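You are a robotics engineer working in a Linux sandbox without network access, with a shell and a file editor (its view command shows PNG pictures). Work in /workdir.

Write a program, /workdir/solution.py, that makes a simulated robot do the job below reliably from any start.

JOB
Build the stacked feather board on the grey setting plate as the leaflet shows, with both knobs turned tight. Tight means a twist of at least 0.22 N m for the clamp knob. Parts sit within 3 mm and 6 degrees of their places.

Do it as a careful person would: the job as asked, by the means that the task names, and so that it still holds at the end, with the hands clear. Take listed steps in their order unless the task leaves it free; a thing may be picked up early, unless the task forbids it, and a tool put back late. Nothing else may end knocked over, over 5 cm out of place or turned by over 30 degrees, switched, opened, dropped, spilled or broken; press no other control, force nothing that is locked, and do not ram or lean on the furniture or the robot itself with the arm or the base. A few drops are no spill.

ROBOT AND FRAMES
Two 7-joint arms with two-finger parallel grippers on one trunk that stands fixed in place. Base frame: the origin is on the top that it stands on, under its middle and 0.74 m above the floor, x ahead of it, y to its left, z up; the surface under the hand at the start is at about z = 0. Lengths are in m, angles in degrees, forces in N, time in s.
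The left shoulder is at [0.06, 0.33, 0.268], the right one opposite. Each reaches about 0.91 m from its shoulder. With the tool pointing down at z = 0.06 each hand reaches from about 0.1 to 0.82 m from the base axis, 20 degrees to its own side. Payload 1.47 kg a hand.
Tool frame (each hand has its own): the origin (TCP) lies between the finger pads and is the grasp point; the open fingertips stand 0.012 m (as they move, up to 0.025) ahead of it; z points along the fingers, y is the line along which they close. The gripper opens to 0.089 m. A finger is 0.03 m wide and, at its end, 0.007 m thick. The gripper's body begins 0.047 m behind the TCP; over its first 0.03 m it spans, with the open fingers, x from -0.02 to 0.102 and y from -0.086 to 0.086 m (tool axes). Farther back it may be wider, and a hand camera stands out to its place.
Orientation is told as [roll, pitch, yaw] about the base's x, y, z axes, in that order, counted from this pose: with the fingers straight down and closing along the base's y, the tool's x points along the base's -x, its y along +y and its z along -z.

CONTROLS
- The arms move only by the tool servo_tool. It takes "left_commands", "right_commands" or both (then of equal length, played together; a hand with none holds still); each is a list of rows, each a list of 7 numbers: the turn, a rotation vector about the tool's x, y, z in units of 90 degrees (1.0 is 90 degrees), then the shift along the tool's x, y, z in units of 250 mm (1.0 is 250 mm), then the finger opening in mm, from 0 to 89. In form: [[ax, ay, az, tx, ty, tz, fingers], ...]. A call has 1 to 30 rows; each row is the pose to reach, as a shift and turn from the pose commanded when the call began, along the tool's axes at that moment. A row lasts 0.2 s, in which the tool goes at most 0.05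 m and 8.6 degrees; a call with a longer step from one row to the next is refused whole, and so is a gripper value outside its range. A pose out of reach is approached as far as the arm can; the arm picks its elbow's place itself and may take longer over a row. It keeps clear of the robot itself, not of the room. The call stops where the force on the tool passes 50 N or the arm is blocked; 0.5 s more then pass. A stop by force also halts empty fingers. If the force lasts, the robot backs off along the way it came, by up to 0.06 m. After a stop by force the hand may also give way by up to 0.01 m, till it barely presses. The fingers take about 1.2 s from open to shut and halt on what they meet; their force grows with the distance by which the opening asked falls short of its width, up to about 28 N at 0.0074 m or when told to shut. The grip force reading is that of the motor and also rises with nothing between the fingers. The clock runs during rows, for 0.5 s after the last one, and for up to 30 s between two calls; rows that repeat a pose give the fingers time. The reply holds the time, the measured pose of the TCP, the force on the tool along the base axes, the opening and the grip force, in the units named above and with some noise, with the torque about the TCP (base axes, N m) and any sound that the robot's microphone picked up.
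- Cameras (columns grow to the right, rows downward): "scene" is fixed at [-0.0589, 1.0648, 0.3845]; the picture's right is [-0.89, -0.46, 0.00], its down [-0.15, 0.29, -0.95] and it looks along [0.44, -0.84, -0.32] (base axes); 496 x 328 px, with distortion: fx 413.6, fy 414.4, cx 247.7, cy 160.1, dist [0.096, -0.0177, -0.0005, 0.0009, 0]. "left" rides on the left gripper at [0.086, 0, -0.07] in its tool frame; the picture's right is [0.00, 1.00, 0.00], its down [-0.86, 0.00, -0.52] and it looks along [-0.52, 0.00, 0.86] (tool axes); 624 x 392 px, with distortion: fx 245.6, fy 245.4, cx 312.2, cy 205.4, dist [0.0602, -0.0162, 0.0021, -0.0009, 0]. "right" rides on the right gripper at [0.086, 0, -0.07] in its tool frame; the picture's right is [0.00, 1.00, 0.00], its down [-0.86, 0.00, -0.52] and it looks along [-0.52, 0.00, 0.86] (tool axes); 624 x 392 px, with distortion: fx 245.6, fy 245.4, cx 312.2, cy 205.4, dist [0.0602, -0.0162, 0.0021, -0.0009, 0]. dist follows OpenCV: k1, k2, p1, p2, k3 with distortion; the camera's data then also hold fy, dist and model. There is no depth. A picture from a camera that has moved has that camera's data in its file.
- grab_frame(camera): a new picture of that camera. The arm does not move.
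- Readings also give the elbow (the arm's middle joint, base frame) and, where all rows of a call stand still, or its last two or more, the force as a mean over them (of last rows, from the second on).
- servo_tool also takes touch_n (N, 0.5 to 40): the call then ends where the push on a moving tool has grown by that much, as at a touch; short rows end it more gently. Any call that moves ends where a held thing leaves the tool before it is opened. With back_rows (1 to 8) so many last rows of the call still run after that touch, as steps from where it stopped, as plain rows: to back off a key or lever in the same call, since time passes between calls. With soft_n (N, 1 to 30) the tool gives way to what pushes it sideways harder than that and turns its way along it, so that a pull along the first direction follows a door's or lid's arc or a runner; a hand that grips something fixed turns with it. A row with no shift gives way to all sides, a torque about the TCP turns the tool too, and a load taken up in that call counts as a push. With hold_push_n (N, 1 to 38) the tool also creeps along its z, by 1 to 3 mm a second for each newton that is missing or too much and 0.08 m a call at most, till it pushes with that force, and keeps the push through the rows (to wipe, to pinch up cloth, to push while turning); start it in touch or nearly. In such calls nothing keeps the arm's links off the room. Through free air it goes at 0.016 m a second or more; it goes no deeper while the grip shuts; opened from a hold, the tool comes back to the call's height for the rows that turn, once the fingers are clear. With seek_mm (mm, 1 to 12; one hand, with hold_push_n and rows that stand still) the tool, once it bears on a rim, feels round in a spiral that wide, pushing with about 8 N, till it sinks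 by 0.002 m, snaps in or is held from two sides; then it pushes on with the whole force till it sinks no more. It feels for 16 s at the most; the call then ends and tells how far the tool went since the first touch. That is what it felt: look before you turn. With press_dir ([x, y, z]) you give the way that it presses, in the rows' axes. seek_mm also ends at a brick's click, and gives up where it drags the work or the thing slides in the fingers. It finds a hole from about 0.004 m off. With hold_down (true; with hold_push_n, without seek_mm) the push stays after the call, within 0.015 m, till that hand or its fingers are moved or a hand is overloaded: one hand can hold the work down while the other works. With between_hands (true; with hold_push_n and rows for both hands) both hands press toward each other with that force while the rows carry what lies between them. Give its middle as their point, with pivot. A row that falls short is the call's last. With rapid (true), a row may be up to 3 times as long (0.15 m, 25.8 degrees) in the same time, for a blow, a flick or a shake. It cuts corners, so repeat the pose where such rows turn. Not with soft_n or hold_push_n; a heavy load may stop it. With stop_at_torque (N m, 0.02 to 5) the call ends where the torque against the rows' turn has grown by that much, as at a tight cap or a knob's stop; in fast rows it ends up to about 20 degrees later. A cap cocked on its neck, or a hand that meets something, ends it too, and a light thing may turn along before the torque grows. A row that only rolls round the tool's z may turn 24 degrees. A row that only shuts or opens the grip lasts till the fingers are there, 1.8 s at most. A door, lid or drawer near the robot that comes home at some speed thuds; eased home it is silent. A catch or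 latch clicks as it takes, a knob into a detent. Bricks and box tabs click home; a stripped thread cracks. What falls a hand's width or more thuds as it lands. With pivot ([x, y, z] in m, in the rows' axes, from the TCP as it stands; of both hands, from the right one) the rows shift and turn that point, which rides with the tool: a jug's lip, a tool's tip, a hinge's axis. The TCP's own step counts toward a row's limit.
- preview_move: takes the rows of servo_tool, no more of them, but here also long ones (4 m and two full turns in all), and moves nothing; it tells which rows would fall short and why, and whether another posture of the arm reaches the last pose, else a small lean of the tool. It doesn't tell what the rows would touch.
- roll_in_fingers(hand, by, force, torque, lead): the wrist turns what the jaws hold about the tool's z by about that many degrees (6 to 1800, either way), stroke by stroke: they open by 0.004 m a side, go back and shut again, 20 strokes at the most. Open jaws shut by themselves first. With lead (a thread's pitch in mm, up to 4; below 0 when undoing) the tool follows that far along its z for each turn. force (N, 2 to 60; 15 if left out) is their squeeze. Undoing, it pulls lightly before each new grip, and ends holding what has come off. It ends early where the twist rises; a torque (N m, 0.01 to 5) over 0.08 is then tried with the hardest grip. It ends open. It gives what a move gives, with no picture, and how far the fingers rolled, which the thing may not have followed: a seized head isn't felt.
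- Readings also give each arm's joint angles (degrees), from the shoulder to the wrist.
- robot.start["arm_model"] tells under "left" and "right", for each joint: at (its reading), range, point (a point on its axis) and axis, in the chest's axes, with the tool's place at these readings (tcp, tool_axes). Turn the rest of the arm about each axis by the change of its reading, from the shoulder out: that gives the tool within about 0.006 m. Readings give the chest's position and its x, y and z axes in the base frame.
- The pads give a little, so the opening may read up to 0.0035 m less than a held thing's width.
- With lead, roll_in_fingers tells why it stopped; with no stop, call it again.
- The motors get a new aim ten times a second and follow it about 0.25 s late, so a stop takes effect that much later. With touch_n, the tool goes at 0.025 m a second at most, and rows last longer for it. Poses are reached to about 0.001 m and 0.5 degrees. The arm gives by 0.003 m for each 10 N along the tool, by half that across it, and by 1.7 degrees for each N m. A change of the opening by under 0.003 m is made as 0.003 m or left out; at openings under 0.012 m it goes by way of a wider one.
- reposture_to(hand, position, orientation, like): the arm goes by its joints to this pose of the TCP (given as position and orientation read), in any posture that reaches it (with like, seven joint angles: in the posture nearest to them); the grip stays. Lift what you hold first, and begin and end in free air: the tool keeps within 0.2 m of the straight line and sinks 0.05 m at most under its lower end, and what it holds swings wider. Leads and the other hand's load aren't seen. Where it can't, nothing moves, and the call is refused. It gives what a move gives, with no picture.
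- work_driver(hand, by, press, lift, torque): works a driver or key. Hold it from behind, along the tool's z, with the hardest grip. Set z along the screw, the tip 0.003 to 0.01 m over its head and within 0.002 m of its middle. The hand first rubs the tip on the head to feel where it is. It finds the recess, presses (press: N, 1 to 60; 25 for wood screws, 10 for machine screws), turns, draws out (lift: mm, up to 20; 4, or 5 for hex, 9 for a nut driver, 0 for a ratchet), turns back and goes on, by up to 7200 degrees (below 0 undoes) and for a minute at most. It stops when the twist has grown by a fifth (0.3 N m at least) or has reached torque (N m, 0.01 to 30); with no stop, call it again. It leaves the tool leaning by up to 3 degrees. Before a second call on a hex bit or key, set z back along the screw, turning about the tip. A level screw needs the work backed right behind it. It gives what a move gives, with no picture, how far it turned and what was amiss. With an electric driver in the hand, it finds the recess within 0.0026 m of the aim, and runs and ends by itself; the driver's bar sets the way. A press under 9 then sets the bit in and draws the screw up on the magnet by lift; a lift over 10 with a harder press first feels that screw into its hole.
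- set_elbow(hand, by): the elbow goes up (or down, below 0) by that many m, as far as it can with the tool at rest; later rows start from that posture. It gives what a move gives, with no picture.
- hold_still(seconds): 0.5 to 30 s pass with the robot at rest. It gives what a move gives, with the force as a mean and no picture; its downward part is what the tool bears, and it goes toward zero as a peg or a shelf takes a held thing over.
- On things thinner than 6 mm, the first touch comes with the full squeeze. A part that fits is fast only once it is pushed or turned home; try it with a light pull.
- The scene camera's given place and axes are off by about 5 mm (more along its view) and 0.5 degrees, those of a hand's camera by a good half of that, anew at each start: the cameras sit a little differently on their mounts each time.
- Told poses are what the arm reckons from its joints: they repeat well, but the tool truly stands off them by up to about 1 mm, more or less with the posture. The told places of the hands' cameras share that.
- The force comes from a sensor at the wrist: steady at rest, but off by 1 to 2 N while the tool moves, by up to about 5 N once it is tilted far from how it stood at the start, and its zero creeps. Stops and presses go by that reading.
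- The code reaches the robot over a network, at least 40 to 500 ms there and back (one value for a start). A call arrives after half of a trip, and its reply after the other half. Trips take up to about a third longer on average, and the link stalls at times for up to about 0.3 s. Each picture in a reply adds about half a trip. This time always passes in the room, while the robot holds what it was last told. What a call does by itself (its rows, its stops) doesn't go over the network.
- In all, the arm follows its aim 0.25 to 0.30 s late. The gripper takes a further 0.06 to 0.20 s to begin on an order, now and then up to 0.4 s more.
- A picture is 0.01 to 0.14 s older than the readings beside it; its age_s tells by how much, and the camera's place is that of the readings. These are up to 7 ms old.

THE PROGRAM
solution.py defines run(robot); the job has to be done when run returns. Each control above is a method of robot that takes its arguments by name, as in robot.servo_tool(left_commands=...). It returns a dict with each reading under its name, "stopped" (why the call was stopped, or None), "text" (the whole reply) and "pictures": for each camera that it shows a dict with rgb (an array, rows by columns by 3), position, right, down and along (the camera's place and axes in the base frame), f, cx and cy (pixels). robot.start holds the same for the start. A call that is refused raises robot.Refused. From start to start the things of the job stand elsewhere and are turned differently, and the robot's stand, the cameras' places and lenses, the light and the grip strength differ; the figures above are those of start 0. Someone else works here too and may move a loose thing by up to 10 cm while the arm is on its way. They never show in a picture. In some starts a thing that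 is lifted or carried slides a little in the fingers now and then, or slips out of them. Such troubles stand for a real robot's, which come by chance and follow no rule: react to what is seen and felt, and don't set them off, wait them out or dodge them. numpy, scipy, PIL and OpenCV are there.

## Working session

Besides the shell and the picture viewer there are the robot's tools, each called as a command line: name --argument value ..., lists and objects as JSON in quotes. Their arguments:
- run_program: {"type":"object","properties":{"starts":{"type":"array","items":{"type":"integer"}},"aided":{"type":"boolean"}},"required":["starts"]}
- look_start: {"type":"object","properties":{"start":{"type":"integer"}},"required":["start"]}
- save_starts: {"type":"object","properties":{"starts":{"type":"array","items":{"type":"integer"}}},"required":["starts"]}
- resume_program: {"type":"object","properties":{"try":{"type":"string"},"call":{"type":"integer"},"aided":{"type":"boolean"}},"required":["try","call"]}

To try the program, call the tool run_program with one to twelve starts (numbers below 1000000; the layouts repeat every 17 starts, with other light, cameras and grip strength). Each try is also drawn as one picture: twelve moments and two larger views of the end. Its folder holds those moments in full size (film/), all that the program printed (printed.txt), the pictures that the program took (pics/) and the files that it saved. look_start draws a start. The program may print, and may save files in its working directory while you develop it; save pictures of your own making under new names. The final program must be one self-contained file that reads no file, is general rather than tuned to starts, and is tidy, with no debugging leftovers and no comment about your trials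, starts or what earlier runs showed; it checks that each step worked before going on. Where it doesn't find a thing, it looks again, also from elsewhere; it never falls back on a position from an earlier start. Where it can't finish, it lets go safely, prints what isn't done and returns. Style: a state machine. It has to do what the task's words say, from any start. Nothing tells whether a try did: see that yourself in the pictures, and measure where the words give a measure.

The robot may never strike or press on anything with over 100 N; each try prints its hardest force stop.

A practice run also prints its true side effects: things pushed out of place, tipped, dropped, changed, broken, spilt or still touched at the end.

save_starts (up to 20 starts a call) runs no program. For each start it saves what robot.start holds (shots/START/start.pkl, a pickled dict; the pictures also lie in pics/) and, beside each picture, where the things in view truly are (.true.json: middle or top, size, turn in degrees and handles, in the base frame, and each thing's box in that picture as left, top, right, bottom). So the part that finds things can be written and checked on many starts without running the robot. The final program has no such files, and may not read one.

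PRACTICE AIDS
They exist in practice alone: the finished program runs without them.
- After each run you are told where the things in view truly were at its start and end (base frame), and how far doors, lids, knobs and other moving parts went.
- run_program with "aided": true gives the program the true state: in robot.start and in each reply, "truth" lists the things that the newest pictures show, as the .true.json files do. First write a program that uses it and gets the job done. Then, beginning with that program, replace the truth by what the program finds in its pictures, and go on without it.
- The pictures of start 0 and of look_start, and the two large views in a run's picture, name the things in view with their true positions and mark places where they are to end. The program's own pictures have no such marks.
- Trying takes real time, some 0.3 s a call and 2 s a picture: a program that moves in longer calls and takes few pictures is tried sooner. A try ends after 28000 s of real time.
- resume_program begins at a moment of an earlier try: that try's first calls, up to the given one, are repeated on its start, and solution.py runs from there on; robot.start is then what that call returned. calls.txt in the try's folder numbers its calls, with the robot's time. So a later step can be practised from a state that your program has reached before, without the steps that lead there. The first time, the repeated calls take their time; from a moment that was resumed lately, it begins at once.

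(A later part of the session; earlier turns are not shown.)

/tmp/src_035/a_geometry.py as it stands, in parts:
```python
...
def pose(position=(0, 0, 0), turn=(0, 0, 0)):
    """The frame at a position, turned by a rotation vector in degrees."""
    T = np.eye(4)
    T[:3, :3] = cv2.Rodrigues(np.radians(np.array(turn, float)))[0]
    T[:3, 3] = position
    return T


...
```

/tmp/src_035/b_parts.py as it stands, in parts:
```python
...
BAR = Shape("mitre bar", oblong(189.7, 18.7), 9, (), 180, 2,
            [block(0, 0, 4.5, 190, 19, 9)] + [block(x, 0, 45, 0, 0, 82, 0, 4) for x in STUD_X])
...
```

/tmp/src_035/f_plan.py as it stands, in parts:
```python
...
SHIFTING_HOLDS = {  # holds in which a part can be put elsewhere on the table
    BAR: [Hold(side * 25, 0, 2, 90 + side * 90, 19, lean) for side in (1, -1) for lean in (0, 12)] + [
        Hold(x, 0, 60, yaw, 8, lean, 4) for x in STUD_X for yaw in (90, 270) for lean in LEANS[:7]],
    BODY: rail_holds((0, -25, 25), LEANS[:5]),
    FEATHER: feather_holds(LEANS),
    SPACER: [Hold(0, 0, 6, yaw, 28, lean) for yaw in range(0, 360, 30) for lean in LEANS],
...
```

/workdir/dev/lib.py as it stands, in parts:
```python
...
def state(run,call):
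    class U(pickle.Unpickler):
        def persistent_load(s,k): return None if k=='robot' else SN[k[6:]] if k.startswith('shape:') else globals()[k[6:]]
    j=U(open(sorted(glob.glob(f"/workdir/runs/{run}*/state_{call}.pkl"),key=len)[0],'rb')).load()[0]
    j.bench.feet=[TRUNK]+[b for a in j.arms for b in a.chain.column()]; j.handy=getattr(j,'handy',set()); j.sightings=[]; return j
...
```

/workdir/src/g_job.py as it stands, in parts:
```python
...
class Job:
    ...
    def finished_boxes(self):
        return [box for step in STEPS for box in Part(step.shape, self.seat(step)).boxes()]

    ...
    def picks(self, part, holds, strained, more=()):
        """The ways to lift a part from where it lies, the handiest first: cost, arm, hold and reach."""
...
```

run_program --starts '[50,51,52,53,54,55,56,57,58,59,60,47]' --aided true

```text
start 50: the program ran to its end; ended at 1315 s after 742 calls; force stops 0; side effects: none; picture: runs/037_start50/film.png
truly, at the start (base frame, m): mitre bar middle [0.453, 0.276, 0.045], turned -89.0 degrees; feather board body middle [0.147, 0.568, 0.01], turned -99.0 degrees; feather middle [0.296, 0.089, 0.008], turned 148.0 degrees; feather middle [0.191, 0.357, 0.008], turned 44.0 degrees; feather middle [0.45, 0.051, 0.008], turned 134.0 degrees; feather middle [0.408, -0.052, 0.008], turned 55.0 degrees; feather board body middle [0.335, 0.535, 0.01], turned 59.0 degrees; feather middle [0.5, 0.338, 0.008], turned 178.0 degrees; feather middle [0.217, 0.038, 0.008], turned -162.0 degrees; feather middle [0.21, 0.233, 0.008], turned 96.0 degrees; feather middle [0.511, -0.041, 0.008], turned 3.0 degrees; spacer middle [0.391, -0.223, 0.014], turned -133.0 degrees; spacer middle [0.303, -0.08, 0.014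], turned 7.0 degrees; clamp knob middle [0.331, 0.017, 0.013], turned 111.0 degrees; clamp knob middle [0.408, 0.13, 0.013], turned 103.0 degrees; feather board leaflet middle [0.644, 0.27, 0.133], turned -90.0 degrees
truly, at the end (base frame, m): mitre bar middle [0.35, 0.271, 0.053], turned 90.0 degrees; feather board body middle [0.344, 0.271, 0.074], turned -90.0 degrees; feather middle [0.289, 0.271, 0.029], turned -91.0 degrees; feather middle [0.29, 0.271, 0.076], turned -91.0 degrees; feather middle [0.289, 0.239, 0.029], turned -91.0 degrees; feather middle [0.289, 0.303, 0.029], turned -91.0 degrees; feather middle [0.289, 0.335, 0.029], turned -91.0 degrees; feather board body middle [0.343, 0.271, 0.028], turned -90.0 degrees; feather middle [0.29, 0.335, 0.076], turned -91.0 degrees; feather middle [0.289, 0.207, 0.029], turned -91.0 degrees; feather middle [0.289, 0.207, 0.076], turned -91.0 degrees; feather middle [0.29, 0.239, 0.076], turned -91.0 degrees; feather middle [0.29, 0.303, 0.076], turned -91.0 degrees; spacer middle [0.349, 0.349, 0.051], turned -72.0 degrees; spacer middle [0.35, 0.192, 0.051], turned 38.0 degrees; clamp knob middle [0.35, 0.349, 0.096], turned 134.0 degrees

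start 51: the program ran to its end; ended at 1241 s after 661 calls; force stops 0; side effects: none; picture: runs/037_start51/film.png
truly, at the start (base frame, m): mitre bar middle [0.441, 0.225, 0.045], turned -91.0 degrees; feather board body middle [0.232, 0.51, 0.01], turned -99.0 degrees; feather middle [0.392, -0.022, 0.008], turned 152.0 degrees; feather middle [0.503, 0.154, 0.008], turned -108.0 degrees; feather middle [0.339, 0.053, 0.008], turned -179.0 degrees; feather middle [0.188, 0.163, 0.008], turned -107.0 degrees; feather board body middle [0.433, 0.463, 0.01], turned 103.0 degrees; feather middle [0.055, -0.098, 0.008], turned 60.0 degrees; feather middle [0.417, 0.066, 0.008], turned -73.0 degrees; feather middle [0.187, 0.038, 0.008], turned 179.0 degrees; feather middle [0.27, -0.006, 0.008], turned 37.0 degrees; feather middle [0.498, -0.102, 0.008], turned 166.0 degrees; spacer middle [0.224, 0.242, 0.014], turned -171.0 degrees; spacer middle [0.488, 0.292, 0.014], turned -143.0 degrees; clamp knob middle [0.324, -0.211, 0.013], turned 79.0 degrees; clamp knob middle [0.614, -0.189, 0.013], turned 53.0 degrees
truly, at the end (base frame, m): mitre bar middle [0.35, 0.221, 0.053], turned -90.0 degrees; feather board body middle [0.343, 0.22, 0.074], turned -90.0 degrees; feather middle [0.29, 0.252, 0.076], turned -90.0 degrees; feather middle [0.289, 0.284, 0.029], turned -90.0 degrees; feather middle [0.288, 0.157, 0.029], turned -91.0 degrees; feather middle [0.29, 0.156, 0.076], turned -90.0 degrees; feather middle [0.289, 0.253, 0.029], turned -91.0 degrees; feather board body middle [0.342, 0.22, 0.028], turned -90.0 degrees; feather middle [0.29, 0.188, 0.076], turned -90.0 degrees; feather middle [0.288, 0.221, 0.029], turned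 -91.0 degrees; feather middle [0.29, 0.22, 0.076], turned -90.0 degrees; feather middle [0.29, 0.284, 0.076], turned -90.0 degrees; feather middle [0.288, 0.189, 0.029], turned -91.0 degrees; spacer middle [0.35, 0.142, 0.051], turned -143.0 degrees; clamp knob middle [0.35, 0.3, 0.096], turned 93.0 degrees; clamp knob middle [0.35, 0.144, 0.096], turned 60.0 degrees

start 52: the program ran to its end; ended at 1392 s after 798 calls; force stops 0; side effects: none; picture: runs/037_start52/film.png
truly, at the start (base frame, m): mitre bar middle [0.463, 0.31, 0.045], turned -85.0 degrees; feather board body middle [0.219, 0.496, 0.01], turned 37.0 degrees; feather middle [0.522, -0.13, 0.008], turned 85.0 degrees; feather middle [0.211, 0.354, 0.008], turned -71.0 degrees; feather middle [0.343, 0.042, 0.008], turned 68.0 degrees; feather middle [0.473, -0.05, 0.008], turned 174.0 degrees; feather middle [0.224, -0.09, 0.008], turned -52.0 degrees; feather board body middle [0.415, 0.524, 0.01], turned -99.0 degrees; feather middle [0.317, -0.139, 0.008], turned 16.0 degrees; feather middle [0.482, 0.139, 0.008], turned 166.0 degrees; feather middle [0.207, 0.106, 0.008], turned -25.0 degrees; feather middle [0.619, 0.044, 0.008], turned 129.0 degrees; feather middle [0.389, -0.079, 0.008], turned -178.0 degrees; spacer middle [0.446, 0.013, 0.014], turned 41.0 degrees; spacer middle [0.417, 0.078, 0.014], turned 53.0 degrees; clamp knob middle [0.161, 0.233, 0.013], turned -126.0 degrees
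truly, at the end (base frame, m): mitre bar middle [0.35, 0.271, 0.053], turned -90.0 degrees; feather board body middle [0.343, 0.271, 0.074], turned -91.0 degrees; feather middle [0.29, 0.303, 0.076], turned -91.0 degrees; feather middle [0.289, 0.207, 0.076], turned -92.0 degrees; feather middle [0.291, 0.335, 0.076], turned -92.0 degrees; feather middle [0.289, 0.271, 0.029], turned -92.0 degrees; feather middle [0.29, 0.303, 0.029], turned -92.0 degrees; feather board body middle [0.343, 0.27, 0.028], turned -90.0 degrees; feather middle [0.289, 0.207, 0.029], turned -91.0 degrees; feather middle [0.289, 0.271, 0.076], turned -91.0 degrees; feather middle [0.289, 0.239, 0.029], turned -91.0 degrees; feather middle [0.289, 0.239, 0.076], turned -92.0 degrees; feather middle [0.29, 0.335, 0.029], turned -92.0 degrees; spacer middle [0.35, 0.192, 0.051], turned 38.0 degrees; spacer middle [0.35, 0.349, 0.051], turned 83.0 degrees; clamp knob middle [0.349, 0.192, 0.096], turned -117.0 degrees

start 53: the program ran to its end; ended at 1218 s after 681 calls; force stops 0; side effects: none; picture: runs/037_start53/film.png
truly, at the start (base frame, m): mitre bar middle [0.437, 0.291, 0.045], turned -98.0 degrees; feather board body middle [0.14, 0.506, 0.01], turned -137.0 degrees; feather middle [0.499, 0.304, 0.008], turned -15.0 degrees; feather middle [0.213, 0.204, 0.008], turned -1.0 degrees; feather middle [0.356, 0.139, 0.008], turned -177.0 degrees; feather middle [0.559, -0.009, 0.008], turned -59.0 degrees; feather middle [0.203, -0.09, 0.008], turned -37.0 degrees; feather board body middle [0.386, 0.674, 0.01], turned -87.0 degrees; feather middle [0.527, -0.076, 0.008], turned -96.0 degrees; feather middle [0.368, 0.221, 0.008], turned 95.0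 degrees; feather middle [0.489, 0.132, 0.008], turned -62.0 degrees; feather middle [0.422, 0.06, 0.008], turned -43.0 degrees; spacer middle [0.333, 0.002, 0.014], turned 90.0 degrees; spacer middle [0.589, 0.12, 0.014], turned -65.0 degrees; clamp knob middle [0.279, 0.111, 0.013], turned 18.0 degrees; clamp knob middle [0.432, -0.023, 0.013], turned -87.0 degrees
truly, at the end (base frame, m): mitre bar middle [0.35, 0.37, 0.053], turned -90.0 degrees; feather board body middle [0.343, 0.37, 0.074], turned -90.0 degrees; feather middle [0.289, 0.339, 0.029], turned -91.0 degrees; feather middle [0.289, 0.306, 0.076], turned -91.0 degrees; feather middle [0.29, 0.435, 0.029], turned -91.0 degrees; feather middle [0.29, 0.371, 0.029], turned -92.0 degrees; feather middle [0.29, 0.434, 0.076], turned -91.0 degrees; feather board body middle [0.343, 0.37, 0.028], turned -91.0 degrees; feather middle [0.289, 0.37, 0.076], turned -91.0 degrees; feather middle [0.289, 0.338, 0.076], turned -91.0 degrees; feather middle [0.29, 0.402, 0.076], turned -91.0 degrees; feather middle [0.29, 0.403, 0.029], turned -92.0 degrees; feather middle [0.289, 0.307, 0.029], turned -92.0 degrees; spacer middle [0.35, 0.292, 0.051], turned -35.0 degrees; clamp knob middle [0.351, 0.448, 0.096], turned 56.0 degrees; clamp knob middle [0.35, 0.291, 0.096], turned -87.0 degrees

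start 54: the program ran to its end; ended at 1102 s after 626 calls; force stops 0; side effects: none; picture: runs/037_start54/film.png
truly, at the start (base frame, m): mitre bar middle [0.448, 0.202, 0.045], turned -93.0 degrees; feather board body middle [0.229, 0.396, 0.01], turned 20.0 degrees; feather middle [0.508, 0.173, 0.008], turned 152.0 degrees; feather middle [0.108, -0.044, 0.008], turned -121.0 degrees; feather middle [0.255, -0.304, 0.008], turned 135.0 degrees; feather middle [0.259, -0.105, 0.008], turned -162.0 degrees; feather middle [0.614, -0.114, 0.008], turned -49.0 degrees; feather board body middle [0.418, 0.431, 0.01], turned -92.0 degrees; feather middle [0.51, -0.255, 0.008], turned 16.0 degrees; feather middle [0.342, -0.031, 0.008], turned 31.0 degrees; feather middle [0.169, 0.234, 0.008], turned -84.0 degrees; feather middle [0.22, -0.006, 0.008], turned 143.0 degrees; feather middle [0.44, 0.043, 0.008], turned 104.0 degrees; spacer middle [0.5, 0.005, 0.014], turned 172.0 degrees; spacer middle [0.635, -0.05, 0.014], turned 173.0 degrees; clamp knob middle [0.429, -0.203, 0.013], turned 131.0 degrees
truly, at the end (base frame, m): mitre bar middle [0.35, 0.17, 0.053], turned -90.0 degrees; feather board body middle [0.343, 0.17, 0.074], turned -90.0 degrees; feather middle [0.289, 0.202, 0.076], turned -91.0 degrees; feather middle [0.29, 0.235, 0.029], turned -91.0 degrees; feather middle [0.289, 0.138, 0.076], turned -91.0 degrees; feather middle [0.289, 0.203, 0.029], turned -91.0 degrees; feather middle [0.289, 0.171, 0.029], turned -91.0 degrees; feather board body middle [0.343, 0.17, 0.028], turned -90.0 degrees; feather middle [0.288, 0.107, 0.029], turned -91.0 degrees; feather middle [0.289, 0.139, 0.029], turned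 -91.0 degrees; feather middle [0.289, 0.106, 0.076], turned -91.0 degrees; feather middle [0.289, 0.234, 0.076], turned -91.0 degrees; feather middle [0.288, 0.17, 0.076], turned -91.0 degrees; spacer middle [0.35, 0.248, 0.051], turned 173.0 degrees; spacer middle [0.35, 0.092, 0.051], turned -66.0 degrees; clamp knob middle [0.349, 0.093, 0.096], turned 130.0 degrees

start 55: the program ran to its end; ended at 1443 s after 868 calls; force stops 0; side effects: none; picture: runs/037_start55/film.png
truly, at the start (base frame, m): mitre bar middle [0.438, 0.093, 0.045], turned -88.0 degrees; feather board body middle [0.207, 0.284, 0.01], turned 89.0 degrees; feather middle [0.492, -0.024, 0.008], turned -2.0 degrees; feather middle [0.222, 0.058, 0.008], turned -162.0 degrees; feather middle [0.237, -0.123, 0.008], turned -57.0 degrees; feather middle [0.211, -0.205, 0.008], turned 53.0 degrees; feather board body middle [0.38, 0.386, 0.01], turned 67.0 degrees; feather middle [0.497, 0.087, 0.008], turned 171.0 degrees; feather middle [0.292, -0.36, 0.008], turned -10.0 degrees; feather middle [0.427, -0.349, 0.008], turned -103.0 degrees; feather middle [0.296, -0.216, 0.008], turned -126.0 degrees; feather middle [0.327, -0.113, 0.008], turned -106.0 degrees; spacer middle [0.545, -0.306, 0.014], turned -4.0 degrees; spacer middle [0.362, -0.221, 0.014], turned 114.0 degrees; clamp knob middle [0.461, -0.112, 0.013], turned 70.0 degrees; clamp knob middle [0.486, -0.233, 0.013], turned -30.0 degrees
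truly, at the end (base frame, m): mitre bar middle [0.35, 0.121, 0.053], turned -90.0 degrees; feather board body middle [0.343, 0.121, 0.074], turned -91.0 degrees; feather middle [0.289, 0.121, 0.029], turned -91.0 degrees; feather middle [0.29, 0.121, 0.076], turned -92.0 degrees; feather middle [0.29, 0.153, 0.076], turned -91.0 degrees; feather middle [0.29, 0.153, 0.029], turned -91.0 degrees; feather middle [0.289, 0.089, 0.076], turned -91.0 degrees; feather board body middle [0.343, 0.121, 0.028], turned -90.0 degrees; feather middle [0.289, 0.089, 0.029], turned -91.0 degrees; feather middle [0.29, 0.185, 0.076], turned -91.0 degrees; feather middle [0.288, 0.057, 0.029], turned -91.0 degrees; feather middle [0.289, 0.057, 0.076], turned -91.0 degrees; feather middle [0.289, 0.185, 0.029], turned -91.0 degrees; spacer middle [0.351, 0.198, 0.051], turned 55.0 degrees; spacer middle [0.35, 0.043, 0.051], turned 143.0 degrees; clamp knob middle [0.351, 0.199, 0.096], turned 62.0 degrees

start 56: the program ran to its end; ended at 1071 s after 673 calls; force stops 0; side effects: none; picture: runs/037_start56/film.png
truly, at the start (base frame, m): mitre bar middle [0.46, 0.478, 0.045], turned -93.0 degrees; feather board body middle [0.2, 0.742, 0.01], turned -53.0 degrees; feather middle [0.265, 0.215, 0.008], turned -87.0 degrees; feather middle [0.346, 0.116, 0.008], turned -137.0 degrees; feather middle [0.203, 0.362, 0.008], turned -2.0 degrees; feather middle [0.102, 0.201, 0.008], turned -34.0 degrees; feather board body middle [0.539, 0.782, 0.01], turned -19.0 degrees; feather middle [0.205, 0.045, 0.008], turned -29.0 degrees; feather middle [0.374, 0.243, 0.008], turned 179.0 degrees; feather middle [0.464, 0.124, 0.008], turned 97.0 degrees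; feather middle [0.541, 0.172, 0.008], turned -154.0 degrees; feather middle [0.469, 0.3, 0.008], turned -89.0 degrees; spacer middle [0.499, 0.617, 0.014], turned -9.0 degrees; spacer middle [0.3, 0.31, 0.014], turned 46.0 degrees; clamp knob middle [0.516, 0.045, 0.013], turned 60.0 degrees; clamp knob middle [0.284, 0.009, 0.013], turned -81.0 degrees
truly, at the end (base frame, m): mitre bar middle [0.35, 0.471, 0.053], turned -90.0 degrees; feather board body middle [0.342, 0.47, 0.028], turned -90.0 degrees; feather middle [0.29, 0.502, 0.076], turned -91.0 degrees; feather middle [0.29, 0.534, 0.076], turned -91.0 degrees; feather middle [0.289, 0.438, 0.076], turned -91.0 degrees; feather middle [0.289, 0.406, 0.076], turned -91.0 degrees; feather board body middle [0.343, 0.47, 0.074], turned -90.0 degrees; feather middle [0.288, 0.406, 0.029], turned -91.0 degrees; feather middle [0.288, 0.438, 0.029], turned -91.0 degrees; feather middle [0.289, 0.47, 0.076], turned -91.0 degrees; feather middle [0.288, 0.47, 0.029], turned -91.0 degrees; spacer middle [0.35, 0.392, 0.051], turned -68.0 degrees; spacer middle [0.35, 0.548, 0.051], turned 76.0 degrees; clamp knob middle [0.35, 0.55, 0.096], turned 94.0 degrees; clamp knob middle [0.35, 0.392, 0.096], turned -51.0 degrees; leg middle [0.332, -0.536, 0.022], turned -87.0 degrees

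start 57: the program ran to its end; ended at 1649 s after 917 calls; force stops 0; side effects: none; picture: runs/037_start57/film.png
truly, at the start (base frame, m): mitre bar middle [0.425, 0.271, 0.045], turned -100.0 degrees; feather board body middle [0.153, 0.487, 0.01], turned -89.0 degrees; feather middle [0.246, -0.027, 0.008], turned -52.0 degrees; feather middle [0.136, 0.143, 0.008], turned 115.0 degrees; feather middle [0.184, -0.096, 0.008], turned -89.0 degrees; feather middle [0.265, 0.055, 0.008], turned -176.0 degrees; feather middle [0.546, -0.08, 0.008], turned -93.0 degrees; feather board body middle [0.361, 0.497, 0.01], turned 106.0 degrees; feather middle [0.168, 0.293, 0.008], turned -50.0 degrees; feather middle [0.142, 0.077, 0.008], turned -2.0 degrees; feather middle [0.381, -0.007, 0.008], turned -175.0 degrees; feather middle [0.266, -0.111, 0.008], turned -150.0 degrees; spacer middle [0.424, 0.119, 0.014], turned 169.0 degrees; spacer middle [0.091, -0.032, 0.014], turned -123.0 degrees; clamp knob middle [0.367, 0.084, 0.013], turned -35.0 degrees; clamp knob middle [0.368, -0.145, 0.013], turned -39.0 degrees
truly, at the end (base frame, m): mitre bar middle [0.3, 0.22, 0.053], turned 90.0 degrees; feather board body middle [0.293, 0.219, 0.074], turned -90.0 degrees; feather middle [0.24, 0.187, 0.076], turned -90.0 degrees; feather middle [0.24, 0.155, 0.076], turned -90.0 degrees; feather middle [0.239, 0.251, 0.076], turned -90.0 degrees; feather middle [0.24, 0.219, 0.076], turned -91.0 degrees; feather middle [0.24, 0.252, 0.029], turned -91.0 degrees; feather board body middle [0.293, 0.219, 0.028], turned -90.0 degrees; feather middle [0.239, 0.282, 0.076], turned -89.0 degrees; feather middle [0.24, 0.187, 0.029],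 turned -91.0 degrees; feather middle [0.24, 0.22, 0.029], turned -91.0 degrees; feather middle [0.24, 0.284, 0.029], turned -91.0 degrees; feather middle [0.24, 0.156, 0.029], turned -91.0 degrees; spacer middle [0.3, 0.298, 0.051], turned 172.0 degrees; spacer middle [0.3, 0.141, 0.051], turned -155.0 degrees; clamp knob middle [0.301, 0.141, 0.096], turned -10.0 degrees

start 58: the program ran to its end; ended at 1039 s after 609 calls; force stops 0; side effects: none; picture: runs/037_start58/film.png
truly, at the start (base frame, m): mitre bar middle [0.489, 0.125, 0.045], turned -84.0 degrees; feather board body middle [0.264, 0.364, 0.01], turned -91.0 degrees; feather middle [0.173, 0.087, 0.008], turned 98.0 degrees; feather middle [0.288, -0.166, 0.008], turned 32.0 degrees; feather middle [0.24, -0.063, 0.008], turned 42.0 degrees; feather middle [0.546, -0.328, 0.008], turned -157.0 degrees; feather middle [0.328, -0.261, 0.008], turned 109.0 degrees; feather board body middle [0.421, 0.406, 0.01], turned -105.0 degrees; feather middle [0.435, -0.249, 0.008], turned -58.0 degrees; feather middle [0.494, -0.141, 0.008], turned -41.0 degrees; feather middle [0.35, -0.093, 0.008], turned 103.0 degrees; feather middle [0.478, -0.022, 0.008], turned -15.0 degrees; feather middle [0.527, -0.25, 0.008], turned -49.0 degrees; spacer middle [0.17, 0.018, 0.014], turned -114.0 degrees; clamp knob middle [0.397, -0.16, 0.013], turned 17.0 degrees; handle knob middle [0.33, -0.523, 0.076], turned -90.0 degrees
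truly, at the end (base frame, m): mitre bar middle [0.35, 0.121, 0.053], turned -90.0 degrees; feather board body middle [0.344, 0.121, 0.074], turned -90.0 degrees; feather middle [0.291, 0.185, 0.076], turned -91.0 degrees; feather middle [0.289, 0.089, 0.029], turned -91.0 degrees; feather middle [0.29, 0.089, 0.076], turned -91.0 degrees; feather middle [0.29, 0.057, 0.076], turned -91.0 degrees; feather middle [0.289, 0.057, 0.029], turned -91.0 degrees; feather board body middle [0.343, 0.121, 0.028], turned -90.0 degrees; feather middle [0.289, 0.185, 0.029], turned -91.0 degrees; feather middle [0.289, 0.153, 0.029], turned -91.0 degrees; feather middle [0.291, 0.153, 0.076], turned -91.0 degrees; feather middle [0.289, 0.121, 0.029], turned -91.0 degrees; feather middle [0.29, 0.121, 0.076], turned -91.0 degrees; spacer middle [0.35, 0.198, 0.051], turned -53.0 degrees; spacer middle [0.35, 0.043, 0.051], turned 178.0 degrees; clamp knob middle [0.351, 0.199, 0.096], turned 21.0 degrees

start 59: the program ran to its end; ended at 1223 s after 689 calls; force stops 0; side effects: none; picture: runs/037_start59/film.png
truly, at the start (base frame, m): mitre bar middle [0.451, -0.015, 0.045], turned -79.0 degrees; feather board body middle [0.187, 0.188, 0.01], turned -98.0 degrees; feather middle [0.238, -0.186, 0.008], turned -128.0 degrees; feather middle [0.205, 0.002, 0.008], turned -175.0 degrees; feather middle [0.141, 0.03, 0.008], turned 175.0 degrees; feather middle [0.351, -0.328, 0.008], turned -86.0 degrees; feather middle [0.461, -0.216, 0.008], turned -34.0 degrees; feather board body middle [0.377, 0.203, 0.01], turned -41.0 degrees; feather middle [0.158, -0.15, 0.008], turned 18.0 degrees; feather middle [0.518, -0.335, 0.008], turned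 -42.0 degrees; feather middle [0.279, -0.268, 0.008], turned 102.0 degrees; feather middle [0.189, -0.429, 0.008], turned 126.0 degrees; feather middle [0.3, -0.398, 0.008], turned -175.0 degrees; spacer middle [0.454, -0.482, 0.014], turned -156.0 degrees; spacer middle [0.512, 0.041, 0.014], turned 81.0 degrees; clamp knob middle [0.425, -0.291, 0.013], turned -14.0 degrees
truly, at the end (base frame, m): mitre bar middle [0.35, -0.03, 0.053], turned -90.0 degrees; feather board body middle [0.343, -0.03, 0.074], turned -90.0 degrees; feather middle [0.29, 0.003, 0.076], turned -92.0 degrees; feather middle [0.29, -0.094, 0.029], turned -92.0 degrees; feather middle [0.289, -0.03, 0.076], turned -91.0 degrees; feather middle [0.291, 0.003, 0.029], turned -92.0 degrees; feather board body middle [0.344, -0.03, 0.028], turned -90.0 degrees; feather middle [0.29, 0.035, 0.076], turned -92.0 degrees; feather middle [0.29, -0.029, 0.029], turned -92.0 degrees; feather middle [0.289, -0.062, 0.076], turned -91.0 degrees; feather middle [0.291, 0.035, 0.029], turned -93.0 degrees; spacer middle [0.35, -0.108, 0.051], turned -128.0 degrees; spacer middle [0.35, 0.048, 0.051], turned 122.0 degrees; clamp knob middle [0.351, 0.048, 0.096], turned -11.0 degrees; clamp knob middle [0.35, -0.109, 0.096], turned -80.0 degrees; handle knob middle [0.33, -0.673, 0.076], turned -90.0 degrees

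start 60: the program ran to its end; ended at 1103 s after 682 calls; force stops 0; side effects: none; picture: runs/037_start60/film.png
truly, at the start (base frame, m): mitre bar middle [0.457, 0.625, 0.045], turned -104.0 degrees; feather board body middle [0.119, 0.697, 0.01], turned -7.0 degrees; feather middle [0.224, 0.442, 0.008], turned 38.0 degrees; feather middle [0.324, 0.223, 0.008], turned -24.0 degrees; feather middle [0.302, 0.373, 0.008], turned 17.0 degrees; feather middle [0.141, 0.257, 0.008], turned 157.0 degrees; feather board body middle [0.411, 0.842, 0.01], turned -86.0 degrees; feather middle [0.501, 0.322, 0.008], turned 21.0 degrees; feather middle [0.398, 0.196, 0.008], turned -173.0 degrees; feather middle [0.407, 0.335, 0.008], turned 151.0 degrees; feather middle [0.07, 0.224, 0.008], turned -113.0 degrees; feather middle [0.241, 0.118, 0.008], turned 139.0 degrees; spacer middle [0.437, 0.418, 0.014], turned 41.0 degrees; spacer middle [0.492, 0.466, 0.014], turned -158.0 degrees; clamp knob middle [0.475, 0.219, 0.013], turned 9.0 degrees; clamp knob middle [0.586, 0.204, 0.013], turned 136.0 degrees
truly, at the end (base frame, m): mitre bar middle [0.35, 0.571, 0.053], turned -90.0 degrees; feather board body middle [0.342, 0.57, 0.074], turned -90.0 degrees; feather middle [0.289, 0.603, 0.076], turned -91.0 degrees; feather middle [0.289, 0.538, 0.029], turned -91.0 degrees; feather middle [0.289, 0.539, 0.076], turned -91.0 degrees; feather middle [0.289, 0.506, 0.029], turned -91.0 degrees; feather middle [0.288, 0.507, 0.076], turned -91.0 degrees; feather board body middle [0.342, 0.57, 0.028], turned -90.0 degrees; feather middle [0.289, 0.635, 0.076], turned -91.0 degrees; feather middle [0.289, 0.634, 0.029], turned -91.0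 degrees; feather middle [0.289, 0.57, 0.029], turned -91.0 degrees; feather middle [0.289, 0.571, 0.076], turned -91.0 degrees; feather middle [0.289, 0.602, 0.029], turned -91.0 degrees; spacer middle [0.349, 0.492, 0.051], turned 71.0 degrees; spacer middle [0.35, 0.648, 0.051], turned -129.0 degrees; clamp knob middle [0.35, 0.493, 0.096], turned 28.0 degrees

start 47: the program ran to its end; ended at 994 s after 583 calls; force stops 0; side effects: none; picture: runs/037_start47/film.png
truly, at the start (base frame, m): mitre bar middle [0.423, 0.236, 0.045], turned -102.0 degrees; feather board body middle [0.125, 0.485, 0.01], turned 10.0 degrees; feather middle [0.108, 0.152, 0.008], turned -64.0 degrees; feather middle [0.171, -0.02, 0.008], turned -107.0 degrees; feather middle [0.355, 0.058, 0.008], turned 122.0 degrees; feather middle [0.437, -0.247, 0.008], turned -105.0 degrees; feather board body middle [0.378, 0.497, 0.01], turned 178.0 degrees; feather middle [0.13, 0.051, 0.008], turned -42.0 degrees; feather middle [0.19, 0.213, 0.008], turned -125.0 degrees; feather middle [0.26, -0.034, 0.008], turned -4.0 degrees; feather middle [0.373, -0.149, 0.008], turned -115.0 degrees; feather middle [0.259, -0.218, 0.008], turned 57.0 degrees; spacer middle [0.428, 0.089, 0.014], turned -159.0 degrees; spacer middle [0.326, -0.005, 0.014], turned -128.0 degrees; clamp knob middle [0.338, -0.083, 0.013], turned -85.0 degrees; clamp knob middle [0.462, -0.114, 0.013], turned 178.0 degrees
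truly, at the end (base frame, m): mitre bar middle [0.3, 0.22, 0.053], turned -90.0 degrees; feather board body middle [0.293, 0.219, 0.075], turned -89.0 degrees; feather middle [0.239, 0.249, 0.076], turned -89.0 degrees; feather middle [0.24, 0.186, 0.076], turned -90.0 degrees; feather middle [0.239, 0.283, 0.029], turned -91.0 degrees; feather middle [0.24, 0.218, 0.076], turned -90.0 degrees; feather middle [0.24, 0.187, 0.029], turned -91.0 degrees; feather board body middle [0.293, 0.219, 0.028], turned -90.0 degrees; feather middle [0.24, 0.219, 0.029], turned -91.0 degrees; feather middle [0.203, 0.241, 0.008], turned -155.0 degrees; feather middle [0.24, 0.155, 0.029], turned -91.0 degrees; feather middle [0.239, 0.251, 0.029], turned -91.0 degrees; feather middle [0.239, 0.282, 0.076], turned -90.0 degrees; spacer middle [0.3, 0.141, 0.051], turned -130.0 degrees; clamp knob middle [0.338, -0.083, 0.013], turned -85.0 degrees; clamp knob middle [0.462, -0.114, 0.013], turned 178.0 degrees
```

```bash
cd /workdir; ./fl 037; tail -40 runs/037_start47/log.txt | grep -v "^   see" | sed 's/  */ /g' | cut -c1-170
```

```text
== 037_start47
  2x approach: the right arm could not bring the feather to its place
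  1x lower: the left hand fell short
  1x take: the feather is not between the fingers
  7x choose: no feather can be brought to its seat
  1x Not done: feather, knob, knob
== 037_start50
  1x take: the left hand was stopped (the held thing left the tool
  1x take: the feather has been moved
  1x lower: the feather has slid in the fingers
  2x approach: the left arm has no clear route
  1x take: the feather is out of reach this way
  1x The feather board is built.
== 037_start51
  1x approach: the right arm has no clear route
  1x take: the body has been moved
  1x The feather board is built.
== 037_start52
  1x take: the feather is not between the fingers
  2x carry: the left arm has no clear route
  1x approach: the right arm has no clear route
  2x take: the feather is out of reach this way
  1x The feather board is built.
== 037_start53
  1x The feather board is built.
== 037_start54
  1x take: the feather is not between the fingers
  1x The feather board is built.
== 037_start55
  1x line_up: the body has slid in the fingers
  1x take: the feather has been moved
  1x lower: the feather has slid in the fingers
  3x take: the right hand was stopped (the held thing left the tool
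  2x approach: the left arm has no clear route
  1x The feather board is built.
== 037_start56
  1x approach: the left arm has no clear route
  1x The feather board is built.
== 037_start57
  1x line_up: the mitre bar does not go in
  2x line_up: the feather has slid in the fingers
  1x enter: the feather has slid in the fingers
  1x approach: the right arm could not bring the feather to its place
  1x line_up: the feather does not go in
  1x The feather board is built.
== 037_start58
  1x The feather board is built.
== 037_start59
  1x take: the feather has been moved
  1x lower: the feather has slid in the fingers
  1x The feather board is built.
== 037_start60
  1x The feather board is built.
 enter (0, 0) [-0.12 0.4 -3.42] [-0.1 0.3 -0.3] False
 check body [0.13 0.03] 0.9 0.70 0.73 check feather [-0.02 0.37] 0.5 0.68 0.99
[choose call 515 t 827]
[choose call 515 t 827]
 fallen []
[choose call 524 t 844]
 fallen []
[choose call 530 t 858]
choose: no feather can be brought to its seat
[recover call 530 t 858]
[choose call 530 t 858]
 fallen []
[choose call 538 t 880]
choose: no feather can be brought to its seat
[recover call 538 t 880]
[choose call 538 t 880]
 fallen []
[choose call 547 t 903]
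choose: no feather can be brought to its seat
[recover call 547 t 903]
[choose call 547 t 903]
 fallen []
[choose call 556 t 925]
choose: no feather can be brought to its seat
[recover call 556 t 925]
[choose call 556 t 925]
 fallen []
[choose call 565 t 948]
choose: no feather can be brought to its seat
[recover call 565 t 948]
[choose call 565 t 948]
 fallen []
[choose call 574 t 971]
choose: no feather can be brought to its seat
[recover call 574 t 971]
[choose call 574 t 971]
 fallen []
[choose call 583 t 994]
choose: no feather can be brought to its seat
Not done: feather, knob, knob
```

```bash
cd /workdir; grep -v -E "^   (see|base|enter|check|close|gap 8|gap 7)" runs/037_start47/log.txt | sed 's/  */ /g' | cut -c1-230 | head -80; ls runs/037_start47/state_* | sed 's/.*_//; s/.pkl//' | sort -n | tr '\n' ' '
```

```text
calibrated left 10 [ 88.5 0.23 -65.82] [285.31 219.64] -90.08 0.97
calibrated right 6 [ 87.91 0.25 -71.98] [285.82 218.55] -90.04 0.96
{'mitre bar': 1, 'body': 2, 'feather': 10, 'spacer': 2, 'knob': 2}
[choose call 39 t 66]
 (0, 0) mitre bar [423. 236.] right [ 58. 54. 0. 45. -0. 81. -20.] gap 28 lean 0 0 
 gap 18.7 19 True [-0.24 -0.17 0.3 ]
 level False [-0.9 0.7 -0.2]
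[choose call 69 t 128]
 (0, 0) body [378. 490.] left [-21. -21. 0. 148. 0. 53. -24.] gap 40 lean 0 0 
 gap 22.1 22 True [ 0.4 -0.33 -0.06]
[choose call 95 t 170]
 (0, -56.0) feather [179. -32.] right [ 67. -27. -1. 154. 14. 49. 104.] gap 38 lean 12 12 
[choose call 126 t 220]
 (0, -24.0) feather [ 380. -163.] right [ 32. -17. -0. 145. -0. 53. 86.] gap 26 lean 0 0 
 preview right hand would fall short: row 1 (row 1: the arm would meet the other arm; short by 0.009 m and 1.0 degrees; no clear posture reaches the last pose from here; it does with the tool turned by [-4.0, 14.0, 0.0] degrees ab
approach: the right arm could not bring the feather to its place
[recover call 129 t 223]
[choose call 129 t 223]
 (0, -24.0) feather [ 380. -163.] left [57. 31. -0. 82. 1. 79. 2.] gap 25 lean 12 12 
[choose call 154 t 261]
 (0, 8.0) feather [ 446. -261.] left [57. 48. 0. 56. 0. 76. 13.] gap 26 lean 0 0 place strained
out of reach, approached as far as the arm can: row 1 (row 1: the arm would meet the robot's body; short by 0.004 m and 0.0 degrees) right_position: [0.3187, -0.6608, 0.2999] right_orientation: [0.0, 
lower: the left hand fell short
[recover call 172 t 292]
 set down [-0.24 0.21 0.34] True gap 8.1
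[choose call 182 t 309]
 (0, 8.0) feather [144. 53.] right [ 81. -13. -0. 141. -0. 52. 63.] gap 24 lean 0 0 
[choose call 212 t 362]
 (0, 40.0) feather [ 445. -258.] right [ 14. -14. -0. 141. -0. 52. 58.] gap 27 lean 0 0 
[choose call 234 t 396]
 (0, 72.0) feather [269. -25.] right [ 55. -20. -0. 147. -0. 53. -1.] gap 35 lean 0 0 
[choose call 264 t 442]
 squared right 22.1 [ 0. -0.12 0.72]
[choose call 274 t 459]
 (0, -78.0) spacer [429. 89.] right [ 49. 20. -0. 101. -0. 59. 19.] gap 14 lean 0 0 
 gap 27.6 28 True [0.05 0.13 0.13]
[choose call 297 t 493]
 (0, 78.0) spacer [326. -7.] right [ 51. -6. -0. 133. -0. 52. -9.] gap 26 lean 0 0 
 gap 27.6 28 True [0.3 0.12 0.53]
[choose call 319 t 525]
 None body [124. 492.] left [-60. -45. -0. 162. -12. 72. 135.] gap 42 lean 15 15 
 gap 22.1 22 True [-0.43 -0.4 0.5 ]
 set down [-0.06 -0.1 0.6 ] True gap 22.1
[choose call 342 t 562]
 (1, 0) body [260. 420.] left [-31. -43. 0. 163. 0. 61. -31.] gap 40 lean 0 0 
 gap 22.1 22 True [ 0.01 -0.37 -0.06]
[choose call 365 t 597]
 (1, -56.0) feather [ 253. -206.] left [ 38. 22. 36. 106. -21. 45. -158.] gap 36 lean 12 12 
[choose call 388 t 629]
 (1, -24.0) feather [122. 149.] right [ 86. 6. -0. 120. -0. 54. 89.] gap 6 lean 0 0 
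 preview right hand would fall short: row 1 (row 1: the arm would meet the other arm; short by 0.16 m and 25.0 degrees; no clear posture reaches the last pose from here; it does with the tool turned by [-4.0, 14.0, 0.0] degrees ab
approach: the right arm could not bring the feather to its place
[recover call 393 t 638]
[choose call 393 t 638]
 (1, -24.0) feather [122. 149.] right [ 83. 7. -2. 119. 15. 56. 75.] gap 11 lean 12 12 
[choose call 421 t 679]
 (1, 8.0) feather [341. 57.] right [ 52. 8. -0. 117. -0. 55. -131.] gap 5 lean 0 0 
[choose call 444 t 716]
 None feather [195. 200.] left [ 70. -55. 38. 173. -14. 79. 119.] gap 8 lean 50 50 
 gap 23.1 58.5 True [ 0.36 -0.26 0.52]
take: the feather is not between the fingers
[recover call 460 t 740]
[choose call 464 t 746]
 None feather [ 166. -211.] right [ -2. -38. -2. 163. 24. 88. -147.] gap 34 lean 40 40 
 set down [ 0.47 -0.21 -0.01] False gap 8.1
[choose call 490 t 790]
 (1, 40.0) feather [260. 40.] right [ 58. -7. -0. 135. -0. 52. -61.] gap 25 lean 0 0 
[choose call 515 t 827]
[choose call 515 t 827]
 fallen []
[choose call 524 t 844]
 fallen []
[choose call 530 t 858]
choose: no feather can be brought to its seat
[recover call 530 t 858]
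[choose call 530 t 858]
 fallen []
[choose call 538 t 880]
choose: no feather can be brought to its seat
[recover call 538 t 880]
39 52 69 84 95 110 126 129 145 154 167 172 182 199 212 225 234 247 254 264 274 287 297 310 319 342 355 365 378 388 393 407 421 434 444 460 464 490 503 515 524 530 538 547 556 565 574 583 
```

```bash
cd /workdir/dev; cat testplan.py | cut -c1-220; cat > x39.py <<'E'
from lib import *
import os
for run in sorted(glob.glob('/workdir/runs/037_start*')):
    r=os.path.basename(run); c=sorted(int(f.split('_')[-1][:-4]) for f in glob.glob(run+'/state_*.pkl'))[0]; j=state(r,c); out=[]
    for p in j.bench.loose:
        if p.shape is BAR: continue
        o=[min((w[0] for w in itertools.islice(j.picks(p,SHIFTING_HOLDS[p.shape],s,more),6)),default=99) for s in (False,True) for more in ((),j.finished_boxes())]
        if o[1]>o[0]+0.3 or o[0]>4: out.append((p.shape.name,((p.pose[:2,3]-j.plate[:2,3])*1000).round().tolist(),np.round(o,1).tolist()))
    print(r,out)
E
OMP_NUM_THREADS=1 python x39.py
```

```text
# dry run of the planning over the 17 layouts
from lib import *
from multiprocessing import Pool
def debug_state(*a): pass
def one(s):
    t0=time.time(); d,arms,truth=survey(s); b=load(f'bench{s}.pkl'); out=[]
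    class R(Fake): Refused=KeyError
    j=Job(R(d['start'])); j.plate=b['plate']; j.bench=B=Bench.__new__(Bench)
    B.plate=Part(PLATE,j.plate); B.cells=grid((0,-0.9),(0.85,1.1),0,LEAFLET.grain); B.bare=b['bare']; B.fixtures=b['fixtures']; B.loose=[Part(SN[n],T) for n,T in b['loose']]; B.built=[]
    j.crew=[a for a in j.arms if norm(a.chain.base-j.plate[:2,3])<0.7]; line=''; worst=0
    for _ in range(40):
        t1=time.time()
        try: st=j.choose()
        except Fault as e: out.append(f'   {e} {[h.round(3) for h in j.hints]}'); break
        worst=max(worst,time.time()-t1)
        if st==j.finish: break
        if st!=j.approach: out.append(f'   {st.__name__}'); break
        p=j.plan; j.parked={a for a in j.arms if a is not p.arm}
        line+=(p.arm.hand[0] if p.step else p.arm.hand[0].upper())+'!'*int(p.pick.strained)+"'"*int(p.place.strained)
        if not p.step: out.append(f'   shift {p.part.shape.name} {p.part.pose[:2,3]} -> {p.target[:2,3]} lean {tilt_of(p.hold.frame):.0f} gap {p.pick.gap*1000:.0f}')
        p.part.pose=p.target
        if p.step: j.build_in(p.step,p.part)
    return s,line,out,time.time()-t0,worst,j.plate[1,3]
if __name__=='__main__':
    with Pool(2) as p:
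        for s,line,out,t,w,y in p.imap(one,[int(a) for a in sys.argv[1:] if a!='-v'] or range(17)):
            print(s,'y%.2f'%y,line,round(t),round(w)); [print(o) for o in out if '-v' in sys.argv or 'shift' not in o]
037_start47 [('feather', [56.0, -161.0], [0.0, 1.3, 0.0, 1.3]), ('feather', [-90.0, -18.0], [3.3, 9.1, 3.3, 8.8])]
037_start50 [('feather', [-138.0, -31.0], [0.7, 1.8, 0.7, 1.8]), ('feather', [-147.0, 99.0], [4.0, 6.4, 2.8, 6.4])]
037_start51 [('feather', [95.0, -158.0], [0.0, 1.2, 0.0, 1.2])]
037_start52 [('feather', [-111.0, 81.0], [2.8, 8.5, 1.5, 7.9])]
037_start53 [('feather', [21.0, -143.0], [0.2, 5.9, 0.2, 5.9])]
037_start54 [('feather', [-153.0, 57.0], [2.8, 4.2, 1.5, 2.5])]
037_start55 [('body', [-135.0, 164.0], [2.8, 3.6, 1.5, 1.5]), ('feather', [-116.0, -76.0], [0.0, 3.1, 0.0, 3.1])]
037_start56 [('feather', [-124.0, -97.0], [2.8, 4.7, 2.8, 4.7])]
037_start57 [('feather', [-102.0, 73.0], [4.4, 99.0, 2.8, 99.0])]
037_start58 []
037_start59 [('feather', [-137.0, 19.0], [0.0, 2.8, 0.0, 2.8])]
037_start60 [('feather', [-112.0, -114.0], [2.8, 3.5, 1.0, 1.5]), ('feather', [-258.0, -358.0], [5.0, 5.0, 3.8, 3.8]), ('feather', [-225.0, -146.0], [5.0, 5.0, 3.8, 3.8]), ('feather', [-206.0, -321.0], [5.2, 5.2, 5.2, 5.2])]
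```

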